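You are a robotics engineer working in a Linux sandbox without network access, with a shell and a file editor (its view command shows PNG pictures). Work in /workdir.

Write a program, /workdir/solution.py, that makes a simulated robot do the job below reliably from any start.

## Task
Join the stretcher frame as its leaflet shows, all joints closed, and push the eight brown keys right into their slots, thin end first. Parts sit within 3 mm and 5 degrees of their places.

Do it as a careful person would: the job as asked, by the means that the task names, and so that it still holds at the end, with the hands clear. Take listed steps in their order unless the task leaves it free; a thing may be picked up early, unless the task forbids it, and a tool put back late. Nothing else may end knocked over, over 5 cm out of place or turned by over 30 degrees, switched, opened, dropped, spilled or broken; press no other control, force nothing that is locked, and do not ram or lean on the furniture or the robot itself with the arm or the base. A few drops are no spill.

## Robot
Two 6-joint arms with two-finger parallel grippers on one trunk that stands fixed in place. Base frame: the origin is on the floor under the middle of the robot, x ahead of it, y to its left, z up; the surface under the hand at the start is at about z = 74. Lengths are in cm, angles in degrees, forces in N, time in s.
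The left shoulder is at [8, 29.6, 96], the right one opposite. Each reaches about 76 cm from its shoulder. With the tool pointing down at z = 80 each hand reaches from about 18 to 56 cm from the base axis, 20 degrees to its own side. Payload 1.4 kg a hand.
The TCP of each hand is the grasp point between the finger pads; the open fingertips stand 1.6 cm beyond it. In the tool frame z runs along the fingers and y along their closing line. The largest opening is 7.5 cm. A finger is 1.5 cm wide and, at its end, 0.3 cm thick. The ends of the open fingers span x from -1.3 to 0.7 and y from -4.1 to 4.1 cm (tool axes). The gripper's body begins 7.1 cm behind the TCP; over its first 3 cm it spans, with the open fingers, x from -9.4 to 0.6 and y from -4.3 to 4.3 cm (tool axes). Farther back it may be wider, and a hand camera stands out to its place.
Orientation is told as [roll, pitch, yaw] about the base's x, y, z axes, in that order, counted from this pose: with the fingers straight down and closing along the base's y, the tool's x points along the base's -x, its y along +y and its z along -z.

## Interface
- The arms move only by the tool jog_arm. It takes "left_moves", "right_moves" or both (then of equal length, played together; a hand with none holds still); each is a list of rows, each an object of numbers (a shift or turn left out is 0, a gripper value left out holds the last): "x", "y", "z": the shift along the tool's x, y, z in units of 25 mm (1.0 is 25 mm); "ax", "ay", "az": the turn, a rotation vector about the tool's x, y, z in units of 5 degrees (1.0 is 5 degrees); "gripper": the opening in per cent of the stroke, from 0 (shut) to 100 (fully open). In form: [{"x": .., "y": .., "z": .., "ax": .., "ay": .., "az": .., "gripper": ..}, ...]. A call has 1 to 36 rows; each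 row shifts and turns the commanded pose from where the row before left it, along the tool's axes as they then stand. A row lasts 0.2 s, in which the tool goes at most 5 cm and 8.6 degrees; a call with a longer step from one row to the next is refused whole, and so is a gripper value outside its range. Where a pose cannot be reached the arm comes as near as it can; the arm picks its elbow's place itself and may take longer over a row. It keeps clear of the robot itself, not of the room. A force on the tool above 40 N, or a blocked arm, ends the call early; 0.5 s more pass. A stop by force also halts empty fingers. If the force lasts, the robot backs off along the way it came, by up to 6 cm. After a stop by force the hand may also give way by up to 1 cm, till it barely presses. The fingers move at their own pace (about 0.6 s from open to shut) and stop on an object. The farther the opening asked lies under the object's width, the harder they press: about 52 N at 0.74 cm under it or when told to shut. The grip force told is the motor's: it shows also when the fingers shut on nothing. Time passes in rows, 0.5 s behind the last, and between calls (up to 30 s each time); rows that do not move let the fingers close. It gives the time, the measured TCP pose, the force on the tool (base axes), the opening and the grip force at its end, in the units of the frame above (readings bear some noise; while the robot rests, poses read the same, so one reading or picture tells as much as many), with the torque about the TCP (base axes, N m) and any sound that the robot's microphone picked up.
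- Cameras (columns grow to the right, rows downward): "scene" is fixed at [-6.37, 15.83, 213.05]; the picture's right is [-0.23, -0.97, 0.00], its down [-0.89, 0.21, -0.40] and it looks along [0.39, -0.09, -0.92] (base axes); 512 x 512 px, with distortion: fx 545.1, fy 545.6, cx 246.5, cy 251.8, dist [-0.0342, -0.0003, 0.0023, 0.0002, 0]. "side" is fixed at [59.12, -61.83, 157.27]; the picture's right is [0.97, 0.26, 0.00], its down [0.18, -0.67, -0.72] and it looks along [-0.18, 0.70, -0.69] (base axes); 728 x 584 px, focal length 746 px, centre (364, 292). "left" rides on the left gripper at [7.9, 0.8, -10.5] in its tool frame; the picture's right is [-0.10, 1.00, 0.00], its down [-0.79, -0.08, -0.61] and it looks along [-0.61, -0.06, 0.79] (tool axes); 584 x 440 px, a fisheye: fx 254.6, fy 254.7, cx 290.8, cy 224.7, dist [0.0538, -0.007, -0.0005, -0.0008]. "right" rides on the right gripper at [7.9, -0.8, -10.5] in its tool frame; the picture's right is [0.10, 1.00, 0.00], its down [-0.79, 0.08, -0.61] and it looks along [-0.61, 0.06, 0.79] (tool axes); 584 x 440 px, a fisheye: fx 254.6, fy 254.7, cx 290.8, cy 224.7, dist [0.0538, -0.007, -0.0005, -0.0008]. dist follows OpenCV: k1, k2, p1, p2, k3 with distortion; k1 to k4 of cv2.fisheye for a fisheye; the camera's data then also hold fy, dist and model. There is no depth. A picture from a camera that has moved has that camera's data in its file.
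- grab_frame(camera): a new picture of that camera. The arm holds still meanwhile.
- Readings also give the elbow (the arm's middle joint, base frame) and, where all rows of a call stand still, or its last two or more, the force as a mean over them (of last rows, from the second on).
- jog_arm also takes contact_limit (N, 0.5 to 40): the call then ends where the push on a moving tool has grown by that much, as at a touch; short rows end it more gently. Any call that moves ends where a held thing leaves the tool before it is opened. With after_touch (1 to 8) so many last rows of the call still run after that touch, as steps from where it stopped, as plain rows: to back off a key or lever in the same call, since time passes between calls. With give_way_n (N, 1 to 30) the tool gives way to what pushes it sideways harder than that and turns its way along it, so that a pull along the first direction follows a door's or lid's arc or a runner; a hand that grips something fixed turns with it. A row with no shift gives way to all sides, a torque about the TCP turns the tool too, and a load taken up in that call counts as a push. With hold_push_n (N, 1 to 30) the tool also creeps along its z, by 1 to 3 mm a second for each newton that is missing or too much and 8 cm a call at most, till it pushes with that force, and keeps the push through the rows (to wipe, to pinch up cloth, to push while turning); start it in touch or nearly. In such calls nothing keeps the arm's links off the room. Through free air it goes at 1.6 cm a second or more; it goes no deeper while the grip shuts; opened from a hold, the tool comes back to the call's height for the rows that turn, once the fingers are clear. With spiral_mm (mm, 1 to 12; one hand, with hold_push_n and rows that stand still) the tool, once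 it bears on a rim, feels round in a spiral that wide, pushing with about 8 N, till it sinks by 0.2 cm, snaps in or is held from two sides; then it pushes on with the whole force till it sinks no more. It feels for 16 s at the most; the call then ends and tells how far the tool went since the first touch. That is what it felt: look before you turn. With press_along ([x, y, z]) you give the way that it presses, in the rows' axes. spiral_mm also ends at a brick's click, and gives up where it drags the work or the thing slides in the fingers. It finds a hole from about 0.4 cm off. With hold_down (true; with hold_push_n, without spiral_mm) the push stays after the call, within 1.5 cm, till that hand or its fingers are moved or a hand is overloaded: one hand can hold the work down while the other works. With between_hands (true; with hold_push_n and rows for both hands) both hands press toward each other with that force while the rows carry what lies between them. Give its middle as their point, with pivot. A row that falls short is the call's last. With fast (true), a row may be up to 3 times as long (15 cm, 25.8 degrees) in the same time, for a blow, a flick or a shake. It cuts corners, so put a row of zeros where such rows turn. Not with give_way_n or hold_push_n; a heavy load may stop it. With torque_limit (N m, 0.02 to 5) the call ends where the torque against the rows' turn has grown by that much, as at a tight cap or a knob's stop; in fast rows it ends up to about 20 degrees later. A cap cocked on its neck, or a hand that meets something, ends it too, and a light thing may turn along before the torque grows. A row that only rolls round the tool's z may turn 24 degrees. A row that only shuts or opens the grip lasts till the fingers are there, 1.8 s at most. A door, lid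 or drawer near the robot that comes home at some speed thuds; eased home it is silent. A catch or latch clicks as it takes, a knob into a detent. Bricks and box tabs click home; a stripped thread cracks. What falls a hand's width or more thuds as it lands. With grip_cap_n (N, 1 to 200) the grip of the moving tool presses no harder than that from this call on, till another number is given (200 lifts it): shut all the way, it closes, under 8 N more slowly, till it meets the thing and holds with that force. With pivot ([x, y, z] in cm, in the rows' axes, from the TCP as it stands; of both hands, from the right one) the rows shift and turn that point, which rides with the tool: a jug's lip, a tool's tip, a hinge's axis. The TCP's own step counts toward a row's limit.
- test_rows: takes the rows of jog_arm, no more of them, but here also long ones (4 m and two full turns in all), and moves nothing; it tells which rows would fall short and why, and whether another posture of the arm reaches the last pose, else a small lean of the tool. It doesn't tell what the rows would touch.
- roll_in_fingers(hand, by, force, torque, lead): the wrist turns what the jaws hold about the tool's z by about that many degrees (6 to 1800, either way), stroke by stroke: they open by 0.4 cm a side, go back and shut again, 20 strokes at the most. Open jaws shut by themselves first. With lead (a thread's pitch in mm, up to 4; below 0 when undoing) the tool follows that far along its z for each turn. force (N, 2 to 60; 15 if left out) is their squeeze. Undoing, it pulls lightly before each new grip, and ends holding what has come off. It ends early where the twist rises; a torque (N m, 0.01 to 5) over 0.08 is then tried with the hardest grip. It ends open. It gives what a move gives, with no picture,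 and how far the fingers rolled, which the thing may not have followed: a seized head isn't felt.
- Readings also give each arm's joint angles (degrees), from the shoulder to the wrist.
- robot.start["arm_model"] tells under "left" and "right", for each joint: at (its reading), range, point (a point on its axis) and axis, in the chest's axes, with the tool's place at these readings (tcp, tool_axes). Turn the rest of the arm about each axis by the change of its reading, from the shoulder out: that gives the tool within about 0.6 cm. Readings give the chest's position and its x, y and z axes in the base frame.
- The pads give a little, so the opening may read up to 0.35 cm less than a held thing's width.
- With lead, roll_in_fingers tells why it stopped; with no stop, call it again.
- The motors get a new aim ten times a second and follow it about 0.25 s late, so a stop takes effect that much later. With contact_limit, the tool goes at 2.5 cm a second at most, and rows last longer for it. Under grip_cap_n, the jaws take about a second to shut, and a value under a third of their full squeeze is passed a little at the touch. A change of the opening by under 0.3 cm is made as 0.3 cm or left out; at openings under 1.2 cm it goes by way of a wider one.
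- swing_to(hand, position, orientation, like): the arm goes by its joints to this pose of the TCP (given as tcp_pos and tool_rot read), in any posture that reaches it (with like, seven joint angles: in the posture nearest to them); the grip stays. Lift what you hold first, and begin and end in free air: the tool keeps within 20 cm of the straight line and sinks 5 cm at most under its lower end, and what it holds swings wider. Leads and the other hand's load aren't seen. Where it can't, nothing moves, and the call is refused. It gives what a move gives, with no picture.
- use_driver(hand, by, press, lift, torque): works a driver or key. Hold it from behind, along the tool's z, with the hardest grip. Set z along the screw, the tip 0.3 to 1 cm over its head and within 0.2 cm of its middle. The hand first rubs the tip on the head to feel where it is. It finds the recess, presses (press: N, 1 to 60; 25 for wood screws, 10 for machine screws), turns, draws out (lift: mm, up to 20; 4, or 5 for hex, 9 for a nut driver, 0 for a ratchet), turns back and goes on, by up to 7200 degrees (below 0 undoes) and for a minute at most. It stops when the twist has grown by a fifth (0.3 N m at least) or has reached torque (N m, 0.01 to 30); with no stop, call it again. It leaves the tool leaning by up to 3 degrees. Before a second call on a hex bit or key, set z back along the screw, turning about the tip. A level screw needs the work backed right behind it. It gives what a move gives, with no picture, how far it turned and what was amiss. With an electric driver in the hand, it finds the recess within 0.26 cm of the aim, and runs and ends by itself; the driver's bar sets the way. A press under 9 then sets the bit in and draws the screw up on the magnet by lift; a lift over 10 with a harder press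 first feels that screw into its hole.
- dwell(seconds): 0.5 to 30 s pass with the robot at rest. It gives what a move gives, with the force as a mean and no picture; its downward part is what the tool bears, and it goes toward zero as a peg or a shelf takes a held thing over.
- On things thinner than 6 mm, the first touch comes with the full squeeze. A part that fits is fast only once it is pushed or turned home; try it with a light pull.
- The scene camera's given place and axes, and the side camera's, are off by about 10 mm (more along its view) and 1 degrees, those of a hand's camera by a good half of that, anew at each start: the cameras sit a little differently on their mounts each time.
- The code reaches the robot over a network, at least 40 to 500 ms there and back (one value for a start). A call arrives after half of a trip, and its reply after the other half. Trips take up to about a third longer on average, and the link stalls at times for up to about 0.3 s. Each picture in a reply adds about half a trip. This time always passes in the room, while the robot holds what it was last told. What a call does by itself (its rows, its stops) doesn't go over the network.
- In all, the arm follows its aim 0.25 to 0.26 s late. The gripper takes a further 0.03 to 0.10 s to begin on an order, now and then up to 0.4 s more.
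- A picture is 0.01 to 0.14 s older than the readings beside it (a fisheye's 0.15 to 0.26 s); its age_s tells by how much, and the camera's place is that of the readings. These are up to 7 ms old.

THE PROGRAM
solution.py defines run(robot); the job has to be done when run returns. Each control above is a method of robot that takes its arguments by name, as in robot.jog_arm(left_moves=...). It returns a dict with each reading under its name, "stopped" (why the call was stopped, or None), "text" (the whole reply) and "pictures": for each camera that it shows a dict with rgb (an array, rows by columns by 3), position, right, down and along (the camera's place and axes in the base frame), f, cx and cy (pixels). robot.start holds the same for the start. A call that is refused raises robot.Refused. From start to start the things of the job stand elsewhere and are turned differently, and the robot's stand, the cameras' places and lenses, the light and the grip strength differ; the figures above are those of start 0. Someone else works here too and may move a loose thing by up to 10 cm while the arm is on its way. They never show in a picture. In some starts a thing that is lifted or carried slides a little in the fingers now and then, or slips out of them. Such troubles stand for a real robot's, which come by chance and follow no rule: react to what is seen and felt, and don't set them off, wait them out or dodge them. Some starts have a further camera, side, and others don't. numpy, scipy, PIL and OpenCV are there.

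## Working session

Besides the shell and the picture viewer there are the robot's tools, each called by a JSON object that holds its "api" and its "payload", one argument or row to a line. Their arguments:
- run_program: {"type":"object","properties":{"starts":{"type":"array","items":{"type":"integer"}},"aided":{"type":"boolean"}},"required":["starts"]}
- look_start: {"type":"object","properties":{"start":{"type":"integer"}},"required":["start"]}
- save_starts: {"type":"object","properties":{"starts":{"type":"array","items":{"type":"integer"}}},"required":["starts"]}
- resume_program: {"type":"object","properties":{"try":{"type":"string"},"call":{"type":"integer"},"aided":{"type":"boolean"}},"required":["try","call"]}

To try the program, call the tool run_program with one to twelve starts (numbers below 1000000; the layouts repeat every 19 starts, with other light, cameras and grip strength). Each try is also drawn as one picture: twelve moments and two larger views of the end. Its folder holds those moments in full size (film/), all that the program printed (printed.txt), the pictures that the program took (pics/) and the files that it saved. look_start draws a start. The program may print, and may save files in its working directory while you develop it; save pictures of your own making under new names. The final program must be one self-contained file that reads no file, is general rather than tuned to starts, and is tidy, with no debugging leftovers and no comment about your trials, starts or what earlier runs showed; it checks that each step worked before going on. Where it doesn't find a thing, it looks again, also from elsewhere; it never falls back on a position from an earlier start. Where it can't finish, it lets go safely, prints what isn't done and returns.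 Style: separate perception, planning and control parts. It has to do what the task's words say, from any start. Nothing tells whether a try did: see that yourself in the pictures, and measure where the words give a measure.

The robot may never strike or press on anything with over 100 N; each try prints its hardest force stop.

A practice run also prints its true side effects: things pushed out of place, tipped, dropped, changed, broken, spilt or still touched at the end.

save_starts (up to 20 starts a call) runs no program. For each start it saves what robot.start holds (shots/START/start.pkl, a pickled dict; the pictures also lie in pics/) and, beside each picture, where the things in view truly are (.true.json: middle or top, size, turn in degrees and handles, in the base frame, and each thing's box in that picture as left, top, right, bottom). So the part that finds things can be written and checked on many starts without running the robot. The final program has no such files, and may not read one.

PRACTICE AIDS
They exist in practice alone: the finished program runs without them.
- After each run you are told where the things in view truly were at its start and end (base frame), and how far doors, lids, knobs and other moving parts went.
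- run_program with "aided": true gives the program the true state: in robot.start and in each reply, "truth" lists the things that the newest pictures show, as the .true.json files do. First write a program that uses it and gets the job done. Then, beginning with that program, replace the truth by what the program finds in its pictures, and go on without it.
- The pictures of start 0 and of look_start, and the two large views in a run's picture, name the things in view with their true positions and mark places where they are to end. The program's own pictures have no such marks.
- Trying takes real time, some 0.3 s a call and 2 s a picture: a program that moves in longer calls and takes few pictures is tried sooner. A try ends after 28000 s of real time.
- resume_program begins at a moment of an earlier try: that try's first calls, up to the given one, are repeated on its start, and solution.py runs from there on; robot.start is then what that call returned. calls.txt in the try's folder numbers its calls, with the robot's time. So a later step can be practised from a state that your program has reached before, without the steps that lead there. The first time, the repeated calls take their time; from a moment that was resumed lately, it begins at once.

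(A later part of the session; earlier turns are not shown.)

```bash
cd /workdir && cat src/40_world* src/45_eyes*
```

```text
# ======================================================================================
# Perception: one Kalman filter over the arms' errors, the fixed camera and the parts
# ======================================================================================


class Thing(Body):
    """A part that the filter follows. While it rides in a hand (holder) or in a bar (host), grip is its pose there."""

    def __init__(self, shape, state):
        super().__init__(shape, None)
        self.state = state
        self.lost = True
        self.holder = self.host = self.grip = None
        self.facing = 0.0       # evidence that its holes face the way that its pose says
        self.narrow = 0.0       # evidence that it is the brace
        self.stamp = 0.0        # evidence that it bears the stamp

    @property
    def base(self):
        """The frame that it rides in, if any."""
        return self.holder.tool if self.holder else self.host.pose if self.host else None


class HandModel:
    """Where a tool truly is, as a linear function of unknown joint offsets, sag, play and mounting errors."""

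    SPREAD = np.concatenate([[0.8, 0.8, 0.8, 1.6, 1.6, 1.6],      # joint offsets
                             [0.05, 0.06, 0.3, 0.3],              # sag under gravity
                             [0.04] * 6,                          # play
                             [0.15, 0.15, 0.15, 0.3, 0.3, 0.3],   # tool
                             [1.0, 1.0, 0.3, 0.2, 0.2, 0.9],      # arm's base
                             [0.06, 0.06],                        # link lengths
                             [0.05, 0.05, 0.04, 0.1, 0.1, 0.1]])  # what changes from place to place

    def __init__(self, kinematics):
        self.kinematics = kinematics
        self.values = np.zeros(len(self.SPREAD))
        self.values[10:16] = -0.06
        self.play = np.zeros(6)
        self.joints = self.reading = self.state = None
        self.mount = self.lens = None
        self.opening = 7.5

    def follow(self, joints):
        """Notes on which side of its play each joint lies."""
        if self.joints is not None:
            self.play = np.clip(self.play + (joints - self.joints) / 0.1, -1, 1)
        self.joints = joints

    def effects(self, reading, joints):
        _, axes, points = self.kinematics.forward(joints)
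        tcp, matrix = reading[:3, 3], reading[:3, :3]
        turns = np.vstack([np.radians(np.cross(axes, tcp - points).T), axes.T])
        loads = (((points[1] + points[2]) / 2, 1.3, 1), ((points[2] + points[3]) / 2, 1.0, 2),
                 (points[4], 0.6, 3), (apply(reading, (-4, 0, -10)), 1.0, 5))
        torque = [sum(mass * axes[j] @ np.cross(centre - points[j], -0.0981 * UP)
                      for centre, mass, last in loads if j <= last) for j in range(1, 5)]
        links = np.vstack([unit(np.diff(points[1:4], axis=0)).T, np.zeros((3, 2))])
        return np.hstack([turns, turns[:, 1:5] * torque, turns * self.play, both(matrix),
                          lever(tcp - points[0]), links, np.eye(6)])

    @property
    def tool(self):
        return nudged(self.reading, self.effects(self.reading, self.joints) @ self.values)

    def tool_at(self, joints):
        reading = self.kinematics.forward(joints)[0]
        return nudged(reading, self.effects(reading, joints) @ self.values)

    def reading_for(self, tool):
        """The reading at which the tool will truly have this pose."""
        reading = tool
        for _ in range(3):
            joints = self.kinematics.solve(reading)
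            joints[2] = max(joints[2], 20.0)
            reading = nudged(tool, -self.effects(reading, joints) @ self.values)
        return reading

    def joints_for(self, tools):
        """About the joint angles that will be read at these true poses."""
        base = self.kinematics.base
        stand = nudged(pose(base), self.values[22:28]) @ pose(-base)
        mount = nudged(pose(), self.values[16:22])
        return self.kinematics.solve(inverse(stand) @ tools @ inverse(mount)) - self.values[:6]

    def margins(self, tools):
        return self.kinematics.margin(self.joints_for(tools))

    def bulk(self):
        """Rough shapes of the whole arm, to know what it hides from other cameras."""
        _, _, points = self.kinematics.forward(self.joints)
        tool = self.tool
        bodies = [Body(gripper_shape(round(self.opening, 1), 0.3), tool, traced=False),
                  Body(WRIST_SHAPE, tool, traced=False)]
        for a, b in zip(points[1:3], points[2:4]):
            x = unit(b - a)
            y = unit(np.cross(UP, x))
            bodies.append(Body(LINK_SHAPE, pose((a + b) / 2, np.stack([x, y, np.cross(x, y)], 1)), traced=False))
        return bodies


WRIST_SHAPE = Shape([(box(-11, 2, -6, 6, -28, -12) + box(0, 10, -2.5, 2.5, -16, -8.5), UNKNOWN)], 5.0)
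LINK_SHAPE = Shape([(box(-17, 17, -4.5, 4.5, -5, 5), UNKNOWN)], 5.0)


class World:
    """What is believed about the arms and the parts, with one joint covariance."""

    def __init__(self, start):
        self.covariance = np.zeros((0, 0))
        chest = pose(start["chest position"], Rotation.from_matrix(np.array(start["chest axes"]).T).as_matrix())
        self.hands = {name: HandModel(Kinematics(start["arm_model"][name], chest)) for name in HANDS}
        for hand in self.hands.values():
            hand.state = self.extend(spread_of(*hand.SPREAD))
        self.scene_pose = View(start["pictures"]["scene"]).pose
        self.scene_state = self.extend(spread_of(0.8, 0.8, 1.3, 0.7, 0.7, 0.7))
        self.all = [Thing(shape, self.extend(np.zeros((6, 6))))
                    for shape in [RACK] + [LONG] * 2 + [SHORT] * 3 + [KEY] * 8]
        self.rack, self.longs, self.pieces, self.keys = self.all[0], self.all[1:3], self.all[3:6], self.all[6:]
        self.read(start)
        for name in HANDS:
            self.calibrate_mount(name, start["pictures"][name])

    @property
    def things(self):
        return [thing for thing in self.all if not thing.lost and not (thing.host and thing.host.lost)]

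    def extend(self, block):
        old, new = len(self.covariance), len(block)
        self.covariance = np.pad(self.covariance, (0, new))
        self.covariance[old:, old:] = block
        return slice(old, old + new)

    def read(self, readings):
        """Takes in the readings after a move."""
        for name, hand in self.hands.items():
            turn = Rotation.from_euler("xyz", readings[name + "_tool_rot"], degrees=True).as_matrix()
            reading = pose(readings[name + "_tcp_pos"], turn @ TOOL_DOWN)
            if hand.reading is not None:
                step = difference(reading, hand.reading)
                kept = np.exp(-norm(step[:3]) / 8 - norm(step[3:]) / 25)
                local = slice(hand.state.stop - 6, hand.state.stop)
                hand.values[-6:] *= kept
                self.covariance[local] *= kept
                self.covariance[:, local] *= kept
                self.covariance[local, local] += (1 - kept ** 2) * spread_of(*hand.SPREAD[-6:])
            joints = hand.kinematics.solve(reading)
            if joints[2] < 22:
                joints = np.array(readings[name + "_joint angles"])[hand.kinematics.used]
            hand.reading, hand.opening = reading, readings[name + "_grip_width"]
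            hand.follow(joints)
        self.carry()

    def carry(self):
        for thing in self.things:
            if thing.grip is not None:
                thing.pose = thing.base @ thing.grip

    def shift(self, things, step):
        for thing in things:
            thing.pose = shifted(thing.pose, step)
        self.carry()

    def through_hand(self, hand, point):
        """How the state moves a frame that rides on a tool."""
        rows = np.zeros((6, len(self.covariance)))
        rows[:, hand.state] = lever(point - hand.tool[:3, 3]) @ hand.effects(hand.reading, hand.joints)
        return rows

    def through_base(self, thing):
        """How the state moves a thing by moving what it rides in."""
        if thing.holder:
            return self.through_hand(thing.holder, thing.pose[:3, 3])
        return lever(thing.pose[:3, 3] - thing.host.pose[:3, 3]) @ self.dependence(thing.host)

    def dependence(self, thing):
        """How the state moves a thing."""
        if thing.grip is None:
            return np.eye(len(self.covariance))[thing.state]
        rows = self.through_base(thing)
        rows[:, thing.state] = both(thing.base[:3, :3])
        return rows

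    def deviation(self, thing):
        rows = self.dependence(thing)
        return np.sqrt(np.diag(rows @ self.covariance @ rows.T))

    def restate(self, thing, rows):
        change = np.eye(len(self.covariance))
        change[thing.state] = rows
        self.covariance = change @ self.covariance @ change.T

    def attach(self, thing, hand=None, bar=None):
        """From now on the thing moves with the hand, or with the bar."""
        rows = self.dependence(thing)
        thing.holder, thing.host = hand, bar
        self.restate(thing, both(thing.base[:3, :3].T) @ (rows - self.through_base(thing)))
        thing.grip = inverse(thing.base) @ thing.pose

    def seat(self, thing, spread):
        """The pads have closed on a thing: they centre it between them and turn it parallel to them."""
        grip = thing.grip
        middle = apply(grip, apply(inverse(grip), (0, 0, 1)) * (1, 0, 0))
        turn = np.degrees(np.cross(grip[:3, 1], (0, np.sign(grip[1, 1]), 0)))
        thing.grip = pose(middle * (1, 0, 1), rot(turn)) @ pose(-middle) @ grip
        self.carry()
        self.loosen([thing], spread + np.abs(np.r_[middle * (0, 0.3, 0), 0.3 * turn]), thing.holder.tool)

    def detach(self, thing):
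        self.restate(thing, self.dependence(thing))
        thing.holder = thing.host = thing.grip = None

    def lose(self, thing):
        self.detach(thing)
        thing.lost = True

    def tie(self, key, bar, where, spread):
        """A key is known to have this pose by its place in a bar."""
        self.put(key, where, np.zeros(6))
        key.host, key.grip = bar, inverse(bar.pose) @ where
        self.loosen([key], spread, where)

    def loosen(self, things, spread, frame=None):
        """The things may have moved together by this spread, told in a frame (else about their middle)."""
        if frame is None:
            frame = pose(np.mean([t.pose[:3, 3] for t in things], 0))
        effect = np.zeros((len(self.covariance), 6))
        for thing in things:
            axes = np.eye(3) if thing.grip is None else thing.base[:3, :3].T
            effect[thing.state] = both(axes) @ lever(thing.pose[:3, 3] - frame[:3, 3]) @ both(frame[:3, :3])
        self.covariance += effect @ spread_of(*spread) @ effect.T

    def put(self, thing, where, spread):
        """Forgets what was known of a loose thing's pose and takes this one."""
        self.covariance[thing.state] = self.covariance[:, thing.state] = 0
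        self.covariance[thing.state, thing.state] = spread_of(*spread)
        thing.holder = thing.host = thing.grip = None
        thing.pose, thing.lost = where, False
        self.carry()

    def correct(self, step):
        for hand in self.hands.values():
            hand.values += step[hand.state]
        self.scene_pose = nudged(self.scene_pose, step[self.scene_state])
        for thing in self.things:
            if thing.grip is None:
                thing.pose = nudged(thing.pose, step[thing.state])
            else:
                thing.grip = nudged(thing.grip, step[thing.state])
        self.carry()

    def measure(self, rows, surprise, spread):
        """Takes in a direct measurement: rows times the state's error is surprise."""
        gain = self.covariance @ rows.T @ np.linalg.inv(rows @ self.covariance @ rows.T + spread_of(*spread))
        self.covariance = self.covariance - gain @ rows @ self.covariance
        self.correct(gain @ surprise)

    def rest(self, things, height):
        """These things lie level at this height."""
        for thing in things:
            surprise = difference(level(thing.pose, height), thing.pose)[2:5]
            self.measure(self.dependence(thing)[2:5], surprise, (0.005, 0.05, 0.05))

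    def calibrate_mount(self, name, picture):
        """Finds how the hand's camera sits on the tool from the outline of the fingers."""
        hand, view = self.hands[name], View(picture)
        fingers = Body(gripper_shape(round(hand.opening, 1)), inverse(view.pose) @ hand.reading, rides=True)
        fit(view, [fingers], [fingers], spread_of(0.5, 0.5, 0.7, 0.3, 0.3, 0.3), (25, 15, 8, 4, 2, 2))
        hand.mount, hand.lens = inverse(fingers.pose), view

    def view_of(self, camera, picture):
        """The picture as a view, with the bodies that hide things from it."""
        view = View(picture)
        view.hand, view.colours = self.hands.get(camera), Colours(view)
        view.covers = [body for name, hand in self.hands.items() if name != camera for body in hand.bulk()]
        if view.hand:
            fingers = gripper_shape(round(view.hand.opening, 1), 0.05)
            view.covers.append(Body(fingers, inverse(view.hand.mount), rides=True, traced=False))
        self.update(view)
        return view

    def update(self, view):
        """Gives a view its camera's pose, how the state moves that, and the bodies, all as now believed."""
        self.carry()
        if view.hand:
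            view.pose = view.hand.tool @ view.hand.mount
            view.rows = self.through_hand(view.hand, view.pose[:3, 3])
        else:
            view.pose, view.rows = self.scene_pose, np.eye(len(self.covariance))[self.scene_state]
        view.bodies = self.things + view.covers

    def first_guess(self, view):
        """The camera's pose, searched for widely if it is only roughly known against the things."""
        loose = [thing for thing in self.things if not (thing.host or thing).holder]
        pivot = view.hand.tool[:3, 3] if view.hand else view.pose[:3, 3]
        sways = []
        for thing in loose:
            rows = (lever(pivot - view.pose[:3, 3]) @ view.rows
                    - lever(pivot - thing.pose[:3, 3]) @ self.dependence(thing))
            sways.append(np.sqrt(np.diag(rows @ self.covariance @ rows.T)))
        sway = np.min(sways, 0) if sways else np.zeros(6)
        if not view.hand or sway.max() < 0.5:
            return view.pose
        return inverse(align(view, view.bodies, loose, 1.3 * sway, pivot)) @ view.pose

    def observe(self, view, things):
        """Takes in what a view shows of these things. Gives those that should show but don't fit."""
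        self.update(view)
        believed = {thing: thing.pose for thing in [view] + self.things}
        guess = view.pose = self.first_guess(view)
        for thing in self.things:
            thing.traced = thing in things
        counts = np.bincount(Outline(view, view.bodies).body, minlength=len(view.bodies)) if things else ()
        seen = [thing for thing, count in zip(self.things, counts) if count >= 6]
        misfits, eased = [], []
        while seen:
            for thing in self.things:
                thing.traced = thing in seen
            view.pose, free = guess, [view] + seen
            rows = np.vstack([view.rows] + [self.dependence(thing) for thing in seen])
            noise = np.array((0.012, 0.012, 0.008, 0.08, 0.08, 0.08)) * (1 if view.hand else 4)
            prior = rows @ self.covariance @ rows.T + spread_of(*[0.01] * 3, *[0.03] * 3, *np.tile(noise, len(seen)))
            after, view.outline = fit(view, view.bodies, free, prior, (12, 8, 5, 3, 2) if view.hand else (5, 3, 2, 2),
                                      [believed[thing] for thing in free])
            step = np.concatenate([difference(thing.pose, believed[thing]) for thing in free])
            for thing in seen:
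                thing.pose = believed[thing]
            poor = [thing for thing in seen if thing.share < self.least_share(view, thing)]
            moved = self.most_moved(seen, prior, step)
            if poor:
                misfits += poor
                seen = [thing for thing in seen if thing not in poor]
            elif moved and moved not in eased:
                eased.append(moved)
                self.unsettle(moved)
            else:
                gain = self.covariance @ rows.T @ np.linalg.inv(prior)
                self.covariance = self.covariance - gain @ (prior - after) @ gain.T
                self.covariance = (self.covariance + self.covariance.T) / 2
                self.correct(gain @ step)
                break
        view.seen += seen
        self.update(view)
        return misfits

    def unsettle(self, thing):
        """A thing may have moved in the ways that are open to it."""
        if thing.holder:
            self.loosen([thing], (0.4, 0.04, 0.4, 0.4, 3, 3 if thing.shape is KEY else 0.4), thing.holder.tool)
        elif thing.host:
            self.loosen([thing], (0.4, 0.1, 0.02, 0.3, 1, 3), thing.pose)
        else:
            self.loosen([thing], (0.5, 0.5, 0, 0, 0, 4))

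    @staticmethod
    def least_share(view, thing):
        """How much of a thing's outline must be found for the fit to count."""
        if not view.hand:
            return 0.35
        return 0.7 if thing.holder and thing.shape is not KEY else 0.55

    @staticmethod
    def most_moved(things, prior, step):
        """The thing, if any, whose own motion explains a surprise far beyond what the prior allows."""
        weights = np.linalg.inv(prior)
        pull, gains = weights @ step, []
        for k, thing in enumerate(things, 1):
            own = 6 * k + (np.arange(6) if thing.holder else np.array([0, 1, 5]))
            gains.append(pull[own] @ np.linalg.solve(weights[np.ix_(own, own)], pull[own]))
        return things[int(np.argmax(gains))] if max(gains) > 40 else None


# ======================================================================================
# Perception: the bench's free area, and keeping every part in sight
# ======================================================================================

CELL = 0.25
MAP_X, MAP_Y = np.arange(5, 100, CELL), np.arange(-70, 80, CELL)
SURE_HEIGHT, TALLEST = 79.5, 93.0       # an unknown thing is taken to reach the first, and may reach the second
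KEY_HEIGHTS = KEY_THICK / 2 + np.array([TABLE_Z + RACK_TOP, TABLE_Z, BAR_TOP, TABLE_Z + RACK_PLATE])


def cells_of(points):
    """Index of the map's cells under points."""
    return tuple(np.clip(((points[..., k] - axis[0]) / CELL + 0.5).astype(np.int32), 0, len(axis) - 1)
                 for k, axis in enumerate((MAP_X, MAP_Y)))


class Terrain:
    """Where the bench is bare, and how high the things that aren't the job's may reach, from a scene picture."""

    def __init__(self, view, things):
        bare = (view.colours.bench > 0.5) | (cv2.dilate(silhouette(view, things), disc(3)) > 0)
        bare = cv2.morphologyEx(bare.astype(np.uint8), cv2.MORPH_CLOSE, disc(3))
        bare = cv2.morphologyEx(bare, cv2.MORPH_OPEN, disc(3)) * view.usable
        self.top = np.full((len(MAP_X), len(MAP_Y)), TALLEST, np.float32)
        for z in (90, 87, 84, 82, SURE_HEIGHT, TABLE_Z):
            self.top[overhead(view, bare, MAP_X, MAP_Y, z) > 0.5] = z
        green = overhead(view, view.colours.bench, MAP_X, MAP_Y, TABLE_Z) > 0.5
        green = cv2.morphologyEx(green.astype(np.uint8), cv2.MORPH_OPEN, disc(2))
        columns = green.sum(0) * CELL > 15
        ys, starts = MAP_Y[columns], MAP_X[green.argmax(0)[columns]]
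        lines = lattice(np.arange(10, 45, 0.2), np.linspace(-0.06, 0.06, 25))
        votes = np.exp(-((lines[:, :1] + lines[:, 1:] * ys - starts) / 0.3) ** 2).sum(1)
        front, slope = lines[votes.argmax()]
        inward = MAP_X[:, None] - front - slope * MAP_Y
        self.bench = (self.top == TABLE_Z) & (inward > 0) & (MAP_Y > ys.min()) & (MAP_Y < ys.max())
        self.top[inward < 1.5] = TABLE_Z


class Eyes:
    """Takes pictures, keeps the world up to date with them and finds parts that are not where they were."""

    def __init__(self, robot):
        self.robot, self.world = robot, World(robot.start)
        self.terrain = None

    def look(self, camera):
        world = self.world
        view = world.view_of(camera, self.robot.grab_frame(camera=camera)["pictures"][camera])
        misfits = world.observe(view, world.things)
        found = [thing for thing in misfits if self.follow(view, thing)]
        found += self.find_lost(view)
        if found:
            world.observe(view, found)
        self.tell_apart(view)
        return view

    def survey(self):
        """Looks at the whole bench from the fixed camera."""
        view = self.look("scene")
        if self.terrain is None or not any(thing.lost for thing in self.world.all):
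            self.terrain = Terrain(view, self.world.things)

    def follow(self, view, thing):
        """Tries for a thing that doesn't fit its place whether it lies close by; it is lost if it is plainly gone."""
        if thing.holder:
            return self.follow_load(view, thing)
        if thing.shown < 15 or not (view.hand or absent(view, thing)):
            return False
        body = snapped(view, thing.shape, thing.pose, [b for b in view.bodies if b is not thing])
        if view.hand and body.share > 0.7 and body.matched >= 15:
            self.world.unsettle(thing)
            if not thing.host:
                thing.pose = body.pose
            return True
        if thing.shape is not RACK and absent(view, thing) and self.may_be_gone(thing):
            self.world.lose(thing)
            self.world.update(view)
        return False

    @staticmethod
    def may_be_gone(thing):
        """Whether a thing can leave its place by itself; a key that is home can't."""
        return not thing.host or abs(thing.grip[1, 3]) > BAR_WIDTH / 2 + 0.4

    def follow_load(self, view, thing):
        """Finds a part that has slid or tipped in the fingers."""
        tool, others = thing.holder.tool, [body for body in view.bodies if body is not thing]
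        tip = 15 if thing.shape is KEY else 5
        slips = lattice([0], [0], (0, 0.5) if thing.shape is KEY else (0, 0.7, 1.4, 2.1), [0], (0, tip, -tip), [0])
        body = max((snapped(view, thing.shape, tool @ nudged(pose(), slip) @ thing.grip, others,
                            (0.8, 0.03, 0.4, 0.3, tip / 2, 0.3)) for slip in slips), key=lambda b: b.merit)
        if body.share > 0.6:
            thing.grip = inverse(tool) @ body.pose
            self.world.carry()
        self.world.unsettle(thing)
        return True

    def find_lost(self, view):
        """Searches a picture for the lost things: near their last place, or all over the bench."""
        found = []
        for group in ([self.world.rack], self.world.longs, self.world.pieces, self.world.keys):
            lost = [thing for thing in group if thing.lost]
            if not lost:
                continue
            if group is self.world.keys and not self.world.rack.lost and all(key.pose is None for key in lost):
                centre, radius = self.world.rack.pose[:3, 3], 12
            elif view.hand:
                centre, radius = apply(view.pose, (0, 0, view.pose[2, 3] - TABLE_Z)), 22
            else:
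                centre, radius = np.array([52.0, 8.0]), 50
            for body in sorted(self.sightings(view, lost[0].shape, centre, radius), key=lambda b: -b.merit):
                if lost and self.may_lie(body.shape, body.pose):
                    thing = min(lost, key=lambda t: 0 if t.pose is None else norm(t.pose[:2, 3] - body.pose[:2, 3]))
                    self.adopt(view, thing, body)
                    found.append(thing)
                    lost.remove(thing)
        return found

    def sightings(self, view, shape, centre, radius):
        """Yields the bodies of this kind that a picture shows beside those that are accounted for."""
        heights = KEY_HEIGHTS if shape is KEY else [TABLE_Z if shape is RACK else BAR_Z]
        shapes = (SHORT, BRACE) if shape in (SHORT, BRACE) else (shape,)
        for height in heights:
            for rough in itertools.islice(search(view, shapes[0], height, view.bodies, centre, radius), 14):
                if not self.may_lie(shape, rough):
                    continue
                body = max((snapped(view, kind, rough @ flat(0, 0, 0, end), view.bodies)
                            for kind in shapes for end in ((0, 180) if shape is KEY else (0,))), key=lambda b: b.merit)
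                if body.merit > (0.5 if view.hand else 0.25 if shape is RACK else 0.4) and body.matched >= 8:
                    yield body

    def may_lie(self, shape, where):
        """Whether there is room for a thing at this pose and, for a key, something for it to lie on."""
        spine = apply(where, lattice(np.linspace(-0.7, 0.7, 9) * shape.half[0], [0], [0]))
        support = TABLE_Z
        for other in self.world.things:
            local = np.abs(apply(inverse(other.pose), spine))
            over = (local[:, :2] < other.shape.half[:2]).all(1) & (other.holder is None)
            if over.any() and (shape is not KEY or other.shape is KEY):
                return False
            if over[4]:
                on_rail = abs(local[4, 1] - RAIL_AT) < RAIL_WIDTH / 2
                support = TABLE_Z + (RACK_TOP if on_rail else RACK_PLATE) if other.shape is RACK else BAR_TOP
        if shape is not KEY:
            return True
        ring = cells_of(apply(where, lattice((-2.5, 0, 2.5), (-2, 2), [0])))
        if support == TABLE_Z and (self.terrain is None or self.terrain.bench[ring].mean() < 0.8):
            return False
        return abs(where[2, 3] - KEY_THICK / 2 - support) < 0.1

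    def adopt(self, view, thing, body):
        """Takes a body that was found in a picture for a lost thing."""
        where = body.pose
        if thing.pose is not None and thing.shape is not KEY and where[:3, 0] @ thing.pose[:3, 0] < 0:
            where = where @ flat(0, 0, 0, 180)
        rough = 3.0 if thing.pose is None else 1.5
        fallen = thing.shape is KEY and thing.pose is not None and where[2, 3] > TABLE_Z + KEY_THICK
        askew = (0.3, 4, 4) if fallen else (0.003, 0.02, 0.02)
        if thing.pose is None:
            thing.shape = body.shape
        self.world.put(thing, where, (rough, rough, *askew, 6))
        thing.facing = 0.0
        self.world.update(view)

    def tell_apart(self, view):
        """Gathers evidence on which bar is stamped, which piece is the brace and where the holes face."""
        world = self.world
        seen = [thing for thing in view.seen if not thing.holder and not thing.lost]
        for bar in set(seen) & set(world.longs):
            bar.stamp = max(bar.stamp, stamp_cue(view, bar))
        if not self.brace_known():
            for piece in set(seen) & set(world.pieces):
                others = [body for body in view.bodies if body is not piece]
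                brace, short = (snapped(view, shape, piece.pose, others) for shape in (BRACE, SHORT))
                piece.narrow += (brace.merit - short.merit) * min(short.shown / 100, 1)
            for piece in world.pieces:
                shape = BRACE if piece is max(world.pieces, key=lambda p: p.narrow) else SHORT
                if shape is not piece.shape and not piece.lost:
                    world.loosen([piece], (0.3, 0.3, 0, 0, 0, 1))
                piece.shape = shape
        for bar in seen:
            if view.hand and bar.shape in (LONG, SHORT):
                bar.facing = min(bar.facing + hole_cue(view, bar), 8.0)
                if bar.facing < 0 and not any(key.host is bar for key in world.keys):
                    bar.pose, bar.facing = bar.pose @ flat(0, 0, 0, 180), -bar.facing

    def brace_known(self):
        second, first = sorted(piece.narrow for piece in self.world.pieces)[1:]
        return first - second > 0.8

    def stamp_known(self):
        other, stamped = sorted(bar.stamp for bar in self.world.longs)
        return stamped > 0.025 and stamped > 2 * other
```

```bash
cd /workdir && cat src/50_holds* src/55_space*
```

```text
# ======================================================================================
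# Planning: the frame's layout and the ways to take hold of its parts
# ======================================================================================

FRAME_DEPTH = BAR_WIDTH + 2 * SHORT_HALF        # from the stamped bar's middle to the other long bar's
STAGING_GAP = TENON_LENGTH + 0.6                # how far from home a part is laid down before it is slid in
LEAST_WAIT = FRAME_DEPTH + 2 * STAGING_GAP      # where the other long bar leaves just enough room for that
KEY_HOME, KEY_ENTRY, KEY_READY = 2.4, 1.6, -1.2     # depths of a key's tip in its slot
KEY_CAUGHT = 0.22                                   # a tip that is seen this deep has found its slot
KEY_SPAN = BAR_WIDTH + 2 * KEY_HALF - KEY_HOME
KEY_SLANT = 7.0                                 # the second key of a corner passes the first at this angle

# Homes in the stamped bar's frame; the slots of the short bars face inward.
SHORT_HOMES = [flat(side * CORNER_AT, FRAME_DEPTH / 2, 0, side * 90) for side in (1, -1)]
BRACE_HOMES = [flat(0, FRAME_DEPTH / 2, 0, yaw) for yaw in (90, -90)]
CLOSING_HOME = flat(0, FRAME_DEPTH, 0, 180)

Hold = namedtuple("Hold", "tool opening cost skew")
Zone = namedtuple("Zone", "pose half")


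class Holds:
    """A family of tool poses in a part's frame, as arrays."""

    def __init__(self, holds):
        self.holds = holds
        self.tools, self.openings, self.costs, self.skews = (np.array(column) for column in zip(*holds))

    def __getitem__(self, index):
        return self.holds[index]


def tool_at(tip, flip, pitch, skew):
    """The tool with its fingertips about a point: pitched about its closing line, then skewed about the part's x."""
    matrix = rot((skew, 0, 0)) @ rot((0, pitch, 0)) @ rot((0, 0, flip)) @ TOOL_DOWN
    return pose(tip - matrix @ (0.1, 0, 1.6), matrix)


def tip_drop(pitch, skew, opening):
    """How far the fingertips' lowest corner lies under their middle."""
    return 0.6 * abs(np.sin(np.radians(pitch))) + (opening / 2 + 0.3) * abs(np.sin(np.radians(skew)))


def bar_hold(width, at, flip, pitch, skew):
    """A skewed hold bears on the far top edge and low on the near face; the bar then rolls flat against the pads."""
    sine, cosine = np.sin(np.radians(abs(skew))), np.cos(np.radians(skew))
    opening = width * cosine + 2.7 * sine + (1.2 if skew else 1.6)
    height = 0.5 + tip_drop(pitch, skew, opening) - BAR_HEIGHT / 2
    aside = (0.35 - height) * np.tan(np.radians(skew))
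    cost = 0.08 * abs(at) + (pitch / 30) ** 2 + (skew / 12) ** 2
    return Hold(tool_at(np.array([at, aside, height]), flip, pitch, skew), opening, cost, skew)


def key_hold(flip, pitch, skew):
    """Keys are held by the head, with the fingertips hardly under their lower face."""
    tip = np.array([-2.0, 0, tip_drop(pitch, 0, 0) - 0.18])
    return Hold(tool_at(tip, flip, pitch, skew), 3.2, (pitch / 9) ** 2 + (skew / 12) ** 2, skew)


@functools.cache
def holds_for(shape):
    """The upright holds on a part, and all holds: those once for each skew, in the same order."""
    if shape is KEY:
        holds = [key_hold(flip, pitch, skew) for skew in (0, 8, -8, 16, -16, 23, -23)
                 for flip in (0, 180) for pitch in (0, 7, -7, 14, -14)]
    else:
        places = (0, 3, -3, 4.5, -4.5) if shape is LONG else (0, 1.5, -1.5, 5, -5)
        holds = [bar_hold(2 * shape.corners[0, :, 1].max(), at, flip, pitch, skew)
                 for skew in (0, 8, -8, 15, -15, 21, -21) for at in places for flip in (0, 180)
                 for pitch in (0, 12, -12, 24, -24, 35, -35, 45, -45)]
    return Holds([hold for hold in holds if not hold.skew]), Holds(holds)


@functools.cache
def hooks_for(shape):
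    """Shut fingers laid over a bar's far top edge, or a tenon's, to draw it nearer."""
    edges = [(at, shape.corners[0, :, 1].max(), BAR_HEIGHT / 2, flip) for flip in (0, 180)
             for at in ((0, 6, -6, 12, -12, 18, -18) if shape is LONG else (0, 5.5, -5.5))]
    if shape is not LONG:
        edges += [(at, TENON_WIDTH / 2, TENON_HEIGHT / 2, flip) for at, flip in ((8.3, 0), (-8.3, 180))]
    hooks = []
    for (at, half, top, flip), side, lean, pitch in itertools.product(edges, (1, -1), range(30, 63, 4),
                                                                      (0, 15, -15, 30, -30)):
        tool = tool_at(np.array([at, side * half, top]), flip, pitch, side * lean)
        tool = tool @ pose((0, 0.45 * np.sign(tool[2, 1]), 1.0))
        hooks.append(Hold(tool, 0.0, (lean / 30) ** 2 + (pitch / 30) ** 2, side * lean))
    return Holds(hooks)


@functools.cache
def squeezes_for(corner):
    """Jaws across a key that is home and its bar, in the key's frame; corner is the side of a key to keep clear of."""
    holds = []
    for flip, pitch, skew in itertools.product((90, -90), (0, 12, -12, 22, -22), (0, 7, -7, 13, -13)):
        turn = flat(0, 0, 0, 90)
        tool = turn @ tool_at(np.zeros(3), flip - 90, pitch, skew)
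        if tool[1, 0] * corner < 0 and tool[1, 2] * corner < -0.01:
            continue
        aside = -corner * (0.25 if tool[1, 0] * corner > 0 else 0.5)
        inner = -KEY_SPAN / 2 * tool[2, 1] * np.sign(tool[0, 1])
        tool = shifted(tool, (KEY_SPAN / 2 - KEY_HALF, aside, tip_drop(pitch, 0, 0) - 0.55 - inner))
        holds.append(Hold(tool, 7.5, (pitch / 15) ** 2 + (skew / 7) ** 2 + abs(aside), skew))
    return Holds(holds)


class Slot:
    """A key slot. corner is the side, in the key's frame, on which the corner's first key stands (0: it is the first)."""

    def __init__(self, bar, at):
        self.bar, self.at = bar, at
        self.corner = np.sign(at) if bar.shape is SHORT else 0

    def key_at(self, depth, slanted=False):
        """The pose of a key whose tip is this deep in the slot."""
        tip = flat(self.at, BAR_WIDTH / 2 - depth, 0, -90 + slanted * self.corner * KEY_SLANT)
        return self.bar.pose @ tip @ pose((-KEY_HALF, 0, 0))

    def tip_of(self, key):
        """Where a key's tip is: its depth, and how far it is to the side and above."""
        return apply(inverse(self.key_at(0)) @ key.pose, (KEY_HALF, 0, 0)) - (KEY_HALF, 0, 0)

    def holds(self, key):
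        depth, aside, above = self.tip_of(key)
        return KEY_CAUGHT < depth < KEY_HOME + 0.7 and abs(aside) < 0.7 and abs(above) < 0.6


def slots_of(longs, shorts):
    """The eight slots in the leaflet's order."""
    return ([Slot(bar, side * LONG_SLOT_AT) for bar in longs for side in (1, -1)]
            + [Slot(bar, side * SHORT_SLOT_AT) for bar in shorts for side in (1, -1)])


@functools.cache
def footprint(shape):
    """Points that cover a part's underside."""
    points = []
    for block in shape.corners[shape.material != HOLE]:
        (x0, y0, z), (x1, y1, _) = block.min(0), block.max(0)
        points.append(lattice(np.linspace(x0, x1, int((x1 - x0) / 1.3) + 2), (y0, 0, y1), [z]))
    return np.vstack(points)


def zones_at(shape, where, margin=0.3):
    """The areas that must be free to lay a bar down at this pose: its own, and that of the fingers."""
    return [Zone(where, shape.half[:2] + margin), Zone(where, np.array([5.5, 3.6]) + margin)]


def within(points, zones):
    """For each row of points, whether any of them lies in a zone."""
    hit = np.zeros(points.shape[:-2], bool)
    for zone in zones:
        hit |= (np.abs(apply(inverse(zone.pose), points)[..., :2]) < zone.half).all(-1).any(-1)
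    return hit


# ======================================================================================
# Planning: room for the hand, and paths through it
# ======================================================================================

LEAST_MARGIN = 2.0      # to the joints' limits, in a plan
BLOCKED = 8.0           # the cost of moving a part out of the way first
LOW_LIFT = 1.3          # how high a part is carried over the bare bench
NEAREST_X = 18.0        # how near to the robot's stand a carried part may come


def hand_outline():
    """Points on the shut hand, and the side to which each one goes as the fingers open."""
    rows = []
    depths, *columns = np.array(FINGER_SECTIONS).T
    for z, side in itertools.product((1.6, 0.9, 0.1, -1.1, -2.5, -3.8, -5.2), (1, -1)):
        x0, x1, inner, outer = (np.interp(z, depths, column) for column in columns)
        rows += [(x, side * outer, z, side) for x in np.linspace(x0, x1, int((x1 - x0) / 1.3) + 2)]
    body = lattice((-9.8, -6.2, -2.6, 1), (-4.7, -1.6, 1.6, 4.7), [-6.8], [0])
    wrist = lattice((-11, -4.5, 2), (-6, 0, 6), (-13, -21), [0])
    camera = lattice((6, 10.5), (-3, 0, 3), (-8.3, -14), [0])
    rows = np.vstack([rows, body, wrist, camera])
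    return rows[:, :3], rows[:, 3:] * (0, 0.5, 0)


HAND_POINTS, HAND_SPREAD = hand_outline()


def hand_at(tools, openings):
    """Points on the hand at each pose."""
    local = HAND_POINTS + np.asarray(openings)[..., None, None] * HAND_SPREAD
    return local @ np.swapaxes(tools[..., :3, :3], -1, -2) + tools[..., None, :3, 3]


def in_reach(hand, tools):
    """The poses, drawn toward the arm's base as far as its elbow and wrist need."""
    inward = unit((hand.kinematics.base - tools[..., :3, 3]) * (1, 1, 0))
    for _ in range(20):
        joints = hand.joints_for(tools)
        tools = shifted(tools, 0.4 * inward * ((joints[..., 2:3] < 39) | (joints[..., 3:4] > hand.kinematics.range[3, 1] - 2)))
    return tools


class Space:
    """Height maps of what is in the way: hard for what stays, soft for what may be there, loose for the parts."""

    def __init__(self, terrain, loose=(), fixed=()):
        self.bench, self.things = terrain.bench, list(loose)
        self.soft = cv2.dilate(terrain.top, disc(2))
        self.hard = np.minimum(self.soft, SURE_HEIGHT)
        self.loose = np.full_like(self.hard, TABLE_Z)
        self.labels = np.zeros(self.hard.shape, np.int32)
        for thing in fixed:
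            self.draw(self.hard, thing, 0)
        for index, thing in enumerate(loose):
            self.draw(self.loose, thing, 1 << index)

    def draw(self, heights, thing, label):
        margin = 0 if thing.shape is RACK else 0.25
        for block in apply(thing.pose, thing.shape.corners[thing.shape.material != HOLE]):
            hull = cv2.convexHull(np.stack(cells_of(block)[::-1], 1))
            mask = cv2.fillConvexPoly(np.zeros(heights.shape, np.uint8), hull, 1)
            mask = cv2.polylines(mask, [hull], True, 1, 2 if margin else 1) > 0
            heights[mask] = np.maximum(heights[mask], block[:, 2].max() + margin)
            self.labels[mask] |= label

    def rate(self, hand, tools, openings, least=LEAST_MARGIN):
        """The cost of having the tool at each pose, and the loose things that it would touch, as bits."""
        margins = np.minimum(hand.margins(tools), hand.margins(shifted(tools, 3 * UP)) + 1)
        cost, touched = np.full(margins.shape, np.inf), np.zeros(margins.shape, np.int32)
        ok = margins >= least
        points = hand_at(tools[ok], np.broadcast_to(openings, margins.shape)[ok])
        cells, z = cells_of(points), points[..., 2]
        touched[ok] = np.bitwise_or.reduce(np.where(z < self.loose[cells], self.labels[cells], 0), -1)
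        doubtful = (z < self.soft[cells]).mean(-1)
        cost[ok] = np.where((z < self.hard[cells]).any(-1), np.inf,
                            2 * (doubtful > 0) + 20 * doubtful + (np.maximum(10 - margins[ok], 0) / 6) ** 2)
        return cost + BLOCKED * (touched != 0), touched

    def rate_holds(self, hand, poses, holds):
        """Like rate, for each of the holds on a part at each of the poses."""
        cost, touched = self.rate(hand, poses[..., None, :, :] @ holds.tools, holds.openings)
        return cost + holds.costs, touched

    def free_holds(self, hand, poses, holds):
        """The cost of the holds that touch nothing at these poses."""
        cost, touched = self.rate_holds(hand, poses, holds)
        return np.where(touched, np.inf, cost)

    def named(self, bits):
        return [thing for index, thing in enumerate(self.things) if bits >> index & 1]

    def room(self):
        """The distance from each cell to the nearest thing."""
        free = np.maximum(self.hard, self.loose) <= TABLE_Z
        return cv2.distanceTransform(free.astype(np.uint8), cv2.DIST_L2, 5) * CELL

    def rise(self, points, clearance, heights=None):
        """How far each row of points must rise to clear what lies under it."""
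        cells = cells_of(points)
        under = np.maximum(self.hard, self.loose)[cells] if heights is None else heights[cells]
        return (under + clearance - points[..., 2]).max(-1)

    def travel(self, hand, target, opening):
        """Poses for the empty hand on its way to the target, by its joints and over everything."""
        start, end = hand.joints, hand.kinematics.solve(hand.reading_for(target))
        count = int(max(np.abs(end - start).max() / 8, norm(target[:3, 3] - hand.tool[:3, 3]) / 3)) + 2
        tools = np.array([hand.tool_at(joints) for joints in np.linspace(start, end, count)])
        points = hand_at(tools, max(opening, hand.opening))
        way = np.r_[0, np.cumsum(np.linalg.norm(np.diff(tools[:, :3, 3], axis=0), axis=1))]
        doubt = np.minimum(self.rise(points, 1.0, self.soft), np.minimum(way, way[-1] - way))
        lifts = maximum_filter1d(np.maximum(self.rise(points, 1.5), 0), 3)
        return list(in_reach(hand, shifted(tools, np.maximum(lifts, doubt)[:, None] * UP))) + [target]

    def carry(self, hand, thing, goal):
        """Poses for the hand that take the thing in it to right above a goal, or None if there is no way."""
        to_tool, start = inverse(thing.grip), thing.pose
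        base = hand.kinematics.base
        first, last = hand.joints, hand.joints_for(goal @ to_tool)
        expected = (last - first)[[0, 5]] @ hand.kinematics.axes[[0, 5], 2]
        turn = expected + wrap(yaw_of(goal) - yaw_of(start) - expected)
        tilt = rot_vector(level(start, 0)[:3, :3].T @ start[:3, :3])
        ends = np.array([start[:2, 3], goal[:2, 3]])
        vias = [ends.mean(0)] + list(base[:2] + lattice((30, 36, 42), (-18, -12, -6, 0, 6)) * (1, np.sign(base[1])))
        sway = 1.0 + 0.12 * np.abs(footprint(thing.shape)[:, 0])
        options = []
        for via, care in itertools.product(vias, (1, 0)):
            legs = np.linalg.norm(ends - via, axis=1)
            spin = abs(turn) / 6
            for share in (0, 1) if via is not vias[0] else (0,):
                marks = np.cumsum([0, legs[0] + spin * (1 - share) / 2, spin * share, legs[1] + spin * (1 - share) / 2])
                marks += np.arange(4) * 1e-3
                steps = np.linspace(0, marks[-1], int(marks[-1] / 1.5) + 2)
                x, y = (np.interp(steps, marks, (a, b, b, c)) for a, b, c in zip(ends[0], via, ends[1]))
                yaw = yaw_of(start) + turn * np.interp(steps, marks, (0, (1 - share) / 2, (1 + share) / 2, 1))
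                tilts = Rotation.from_rotvec(np.outer(1 - steps / marks[-1], tilt), degrees=True).as_matrix()
                poses = flat(x, y, TABLE_Z, yaw)
                poses[:, :3, :3] = poses[:, :3, :3] @ tilts
                load = apply(poses, footprint(thing.shape))
                over = np.maximum(self.hard, self.loose)[cells_of(load)] > TABLE_Z
                lifts = np.maximum(self.rise(load, LOW_LIFT + care * over * sway), self.rise(hand_at(poses @ to_tool, hand.opening), 0.9))
                lifts = maximum_filter1d(lifts, 5)
                lifts[0], lifts[-1] = (max(lift, p[2, 3] + 0.8 - TABLE_Z) for lift, p in zip(lifts[[0, -1]], (start, goal)))
                tools = shifted(poses, lifts[:, None] * UP) @ to_tool
                doubt = (self.rise(load + lifts[:, None, None] * UP, 0, self.soft) > 0).sum()
                smooth = np.abs(np.diff(hand.joints_for(tools), axis=0)).max() < 40
                if smooth and hand.margins(tools).min() >= -1 and load[..., 0].min() > NEAREST_X:
                    options.append((marks[-1] + 2 * lifts.max() + 30 * doubt + 25 * (1 - care), list(tools)))
        return min(options, key=lambda option: option[0])[1] if options else None
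```

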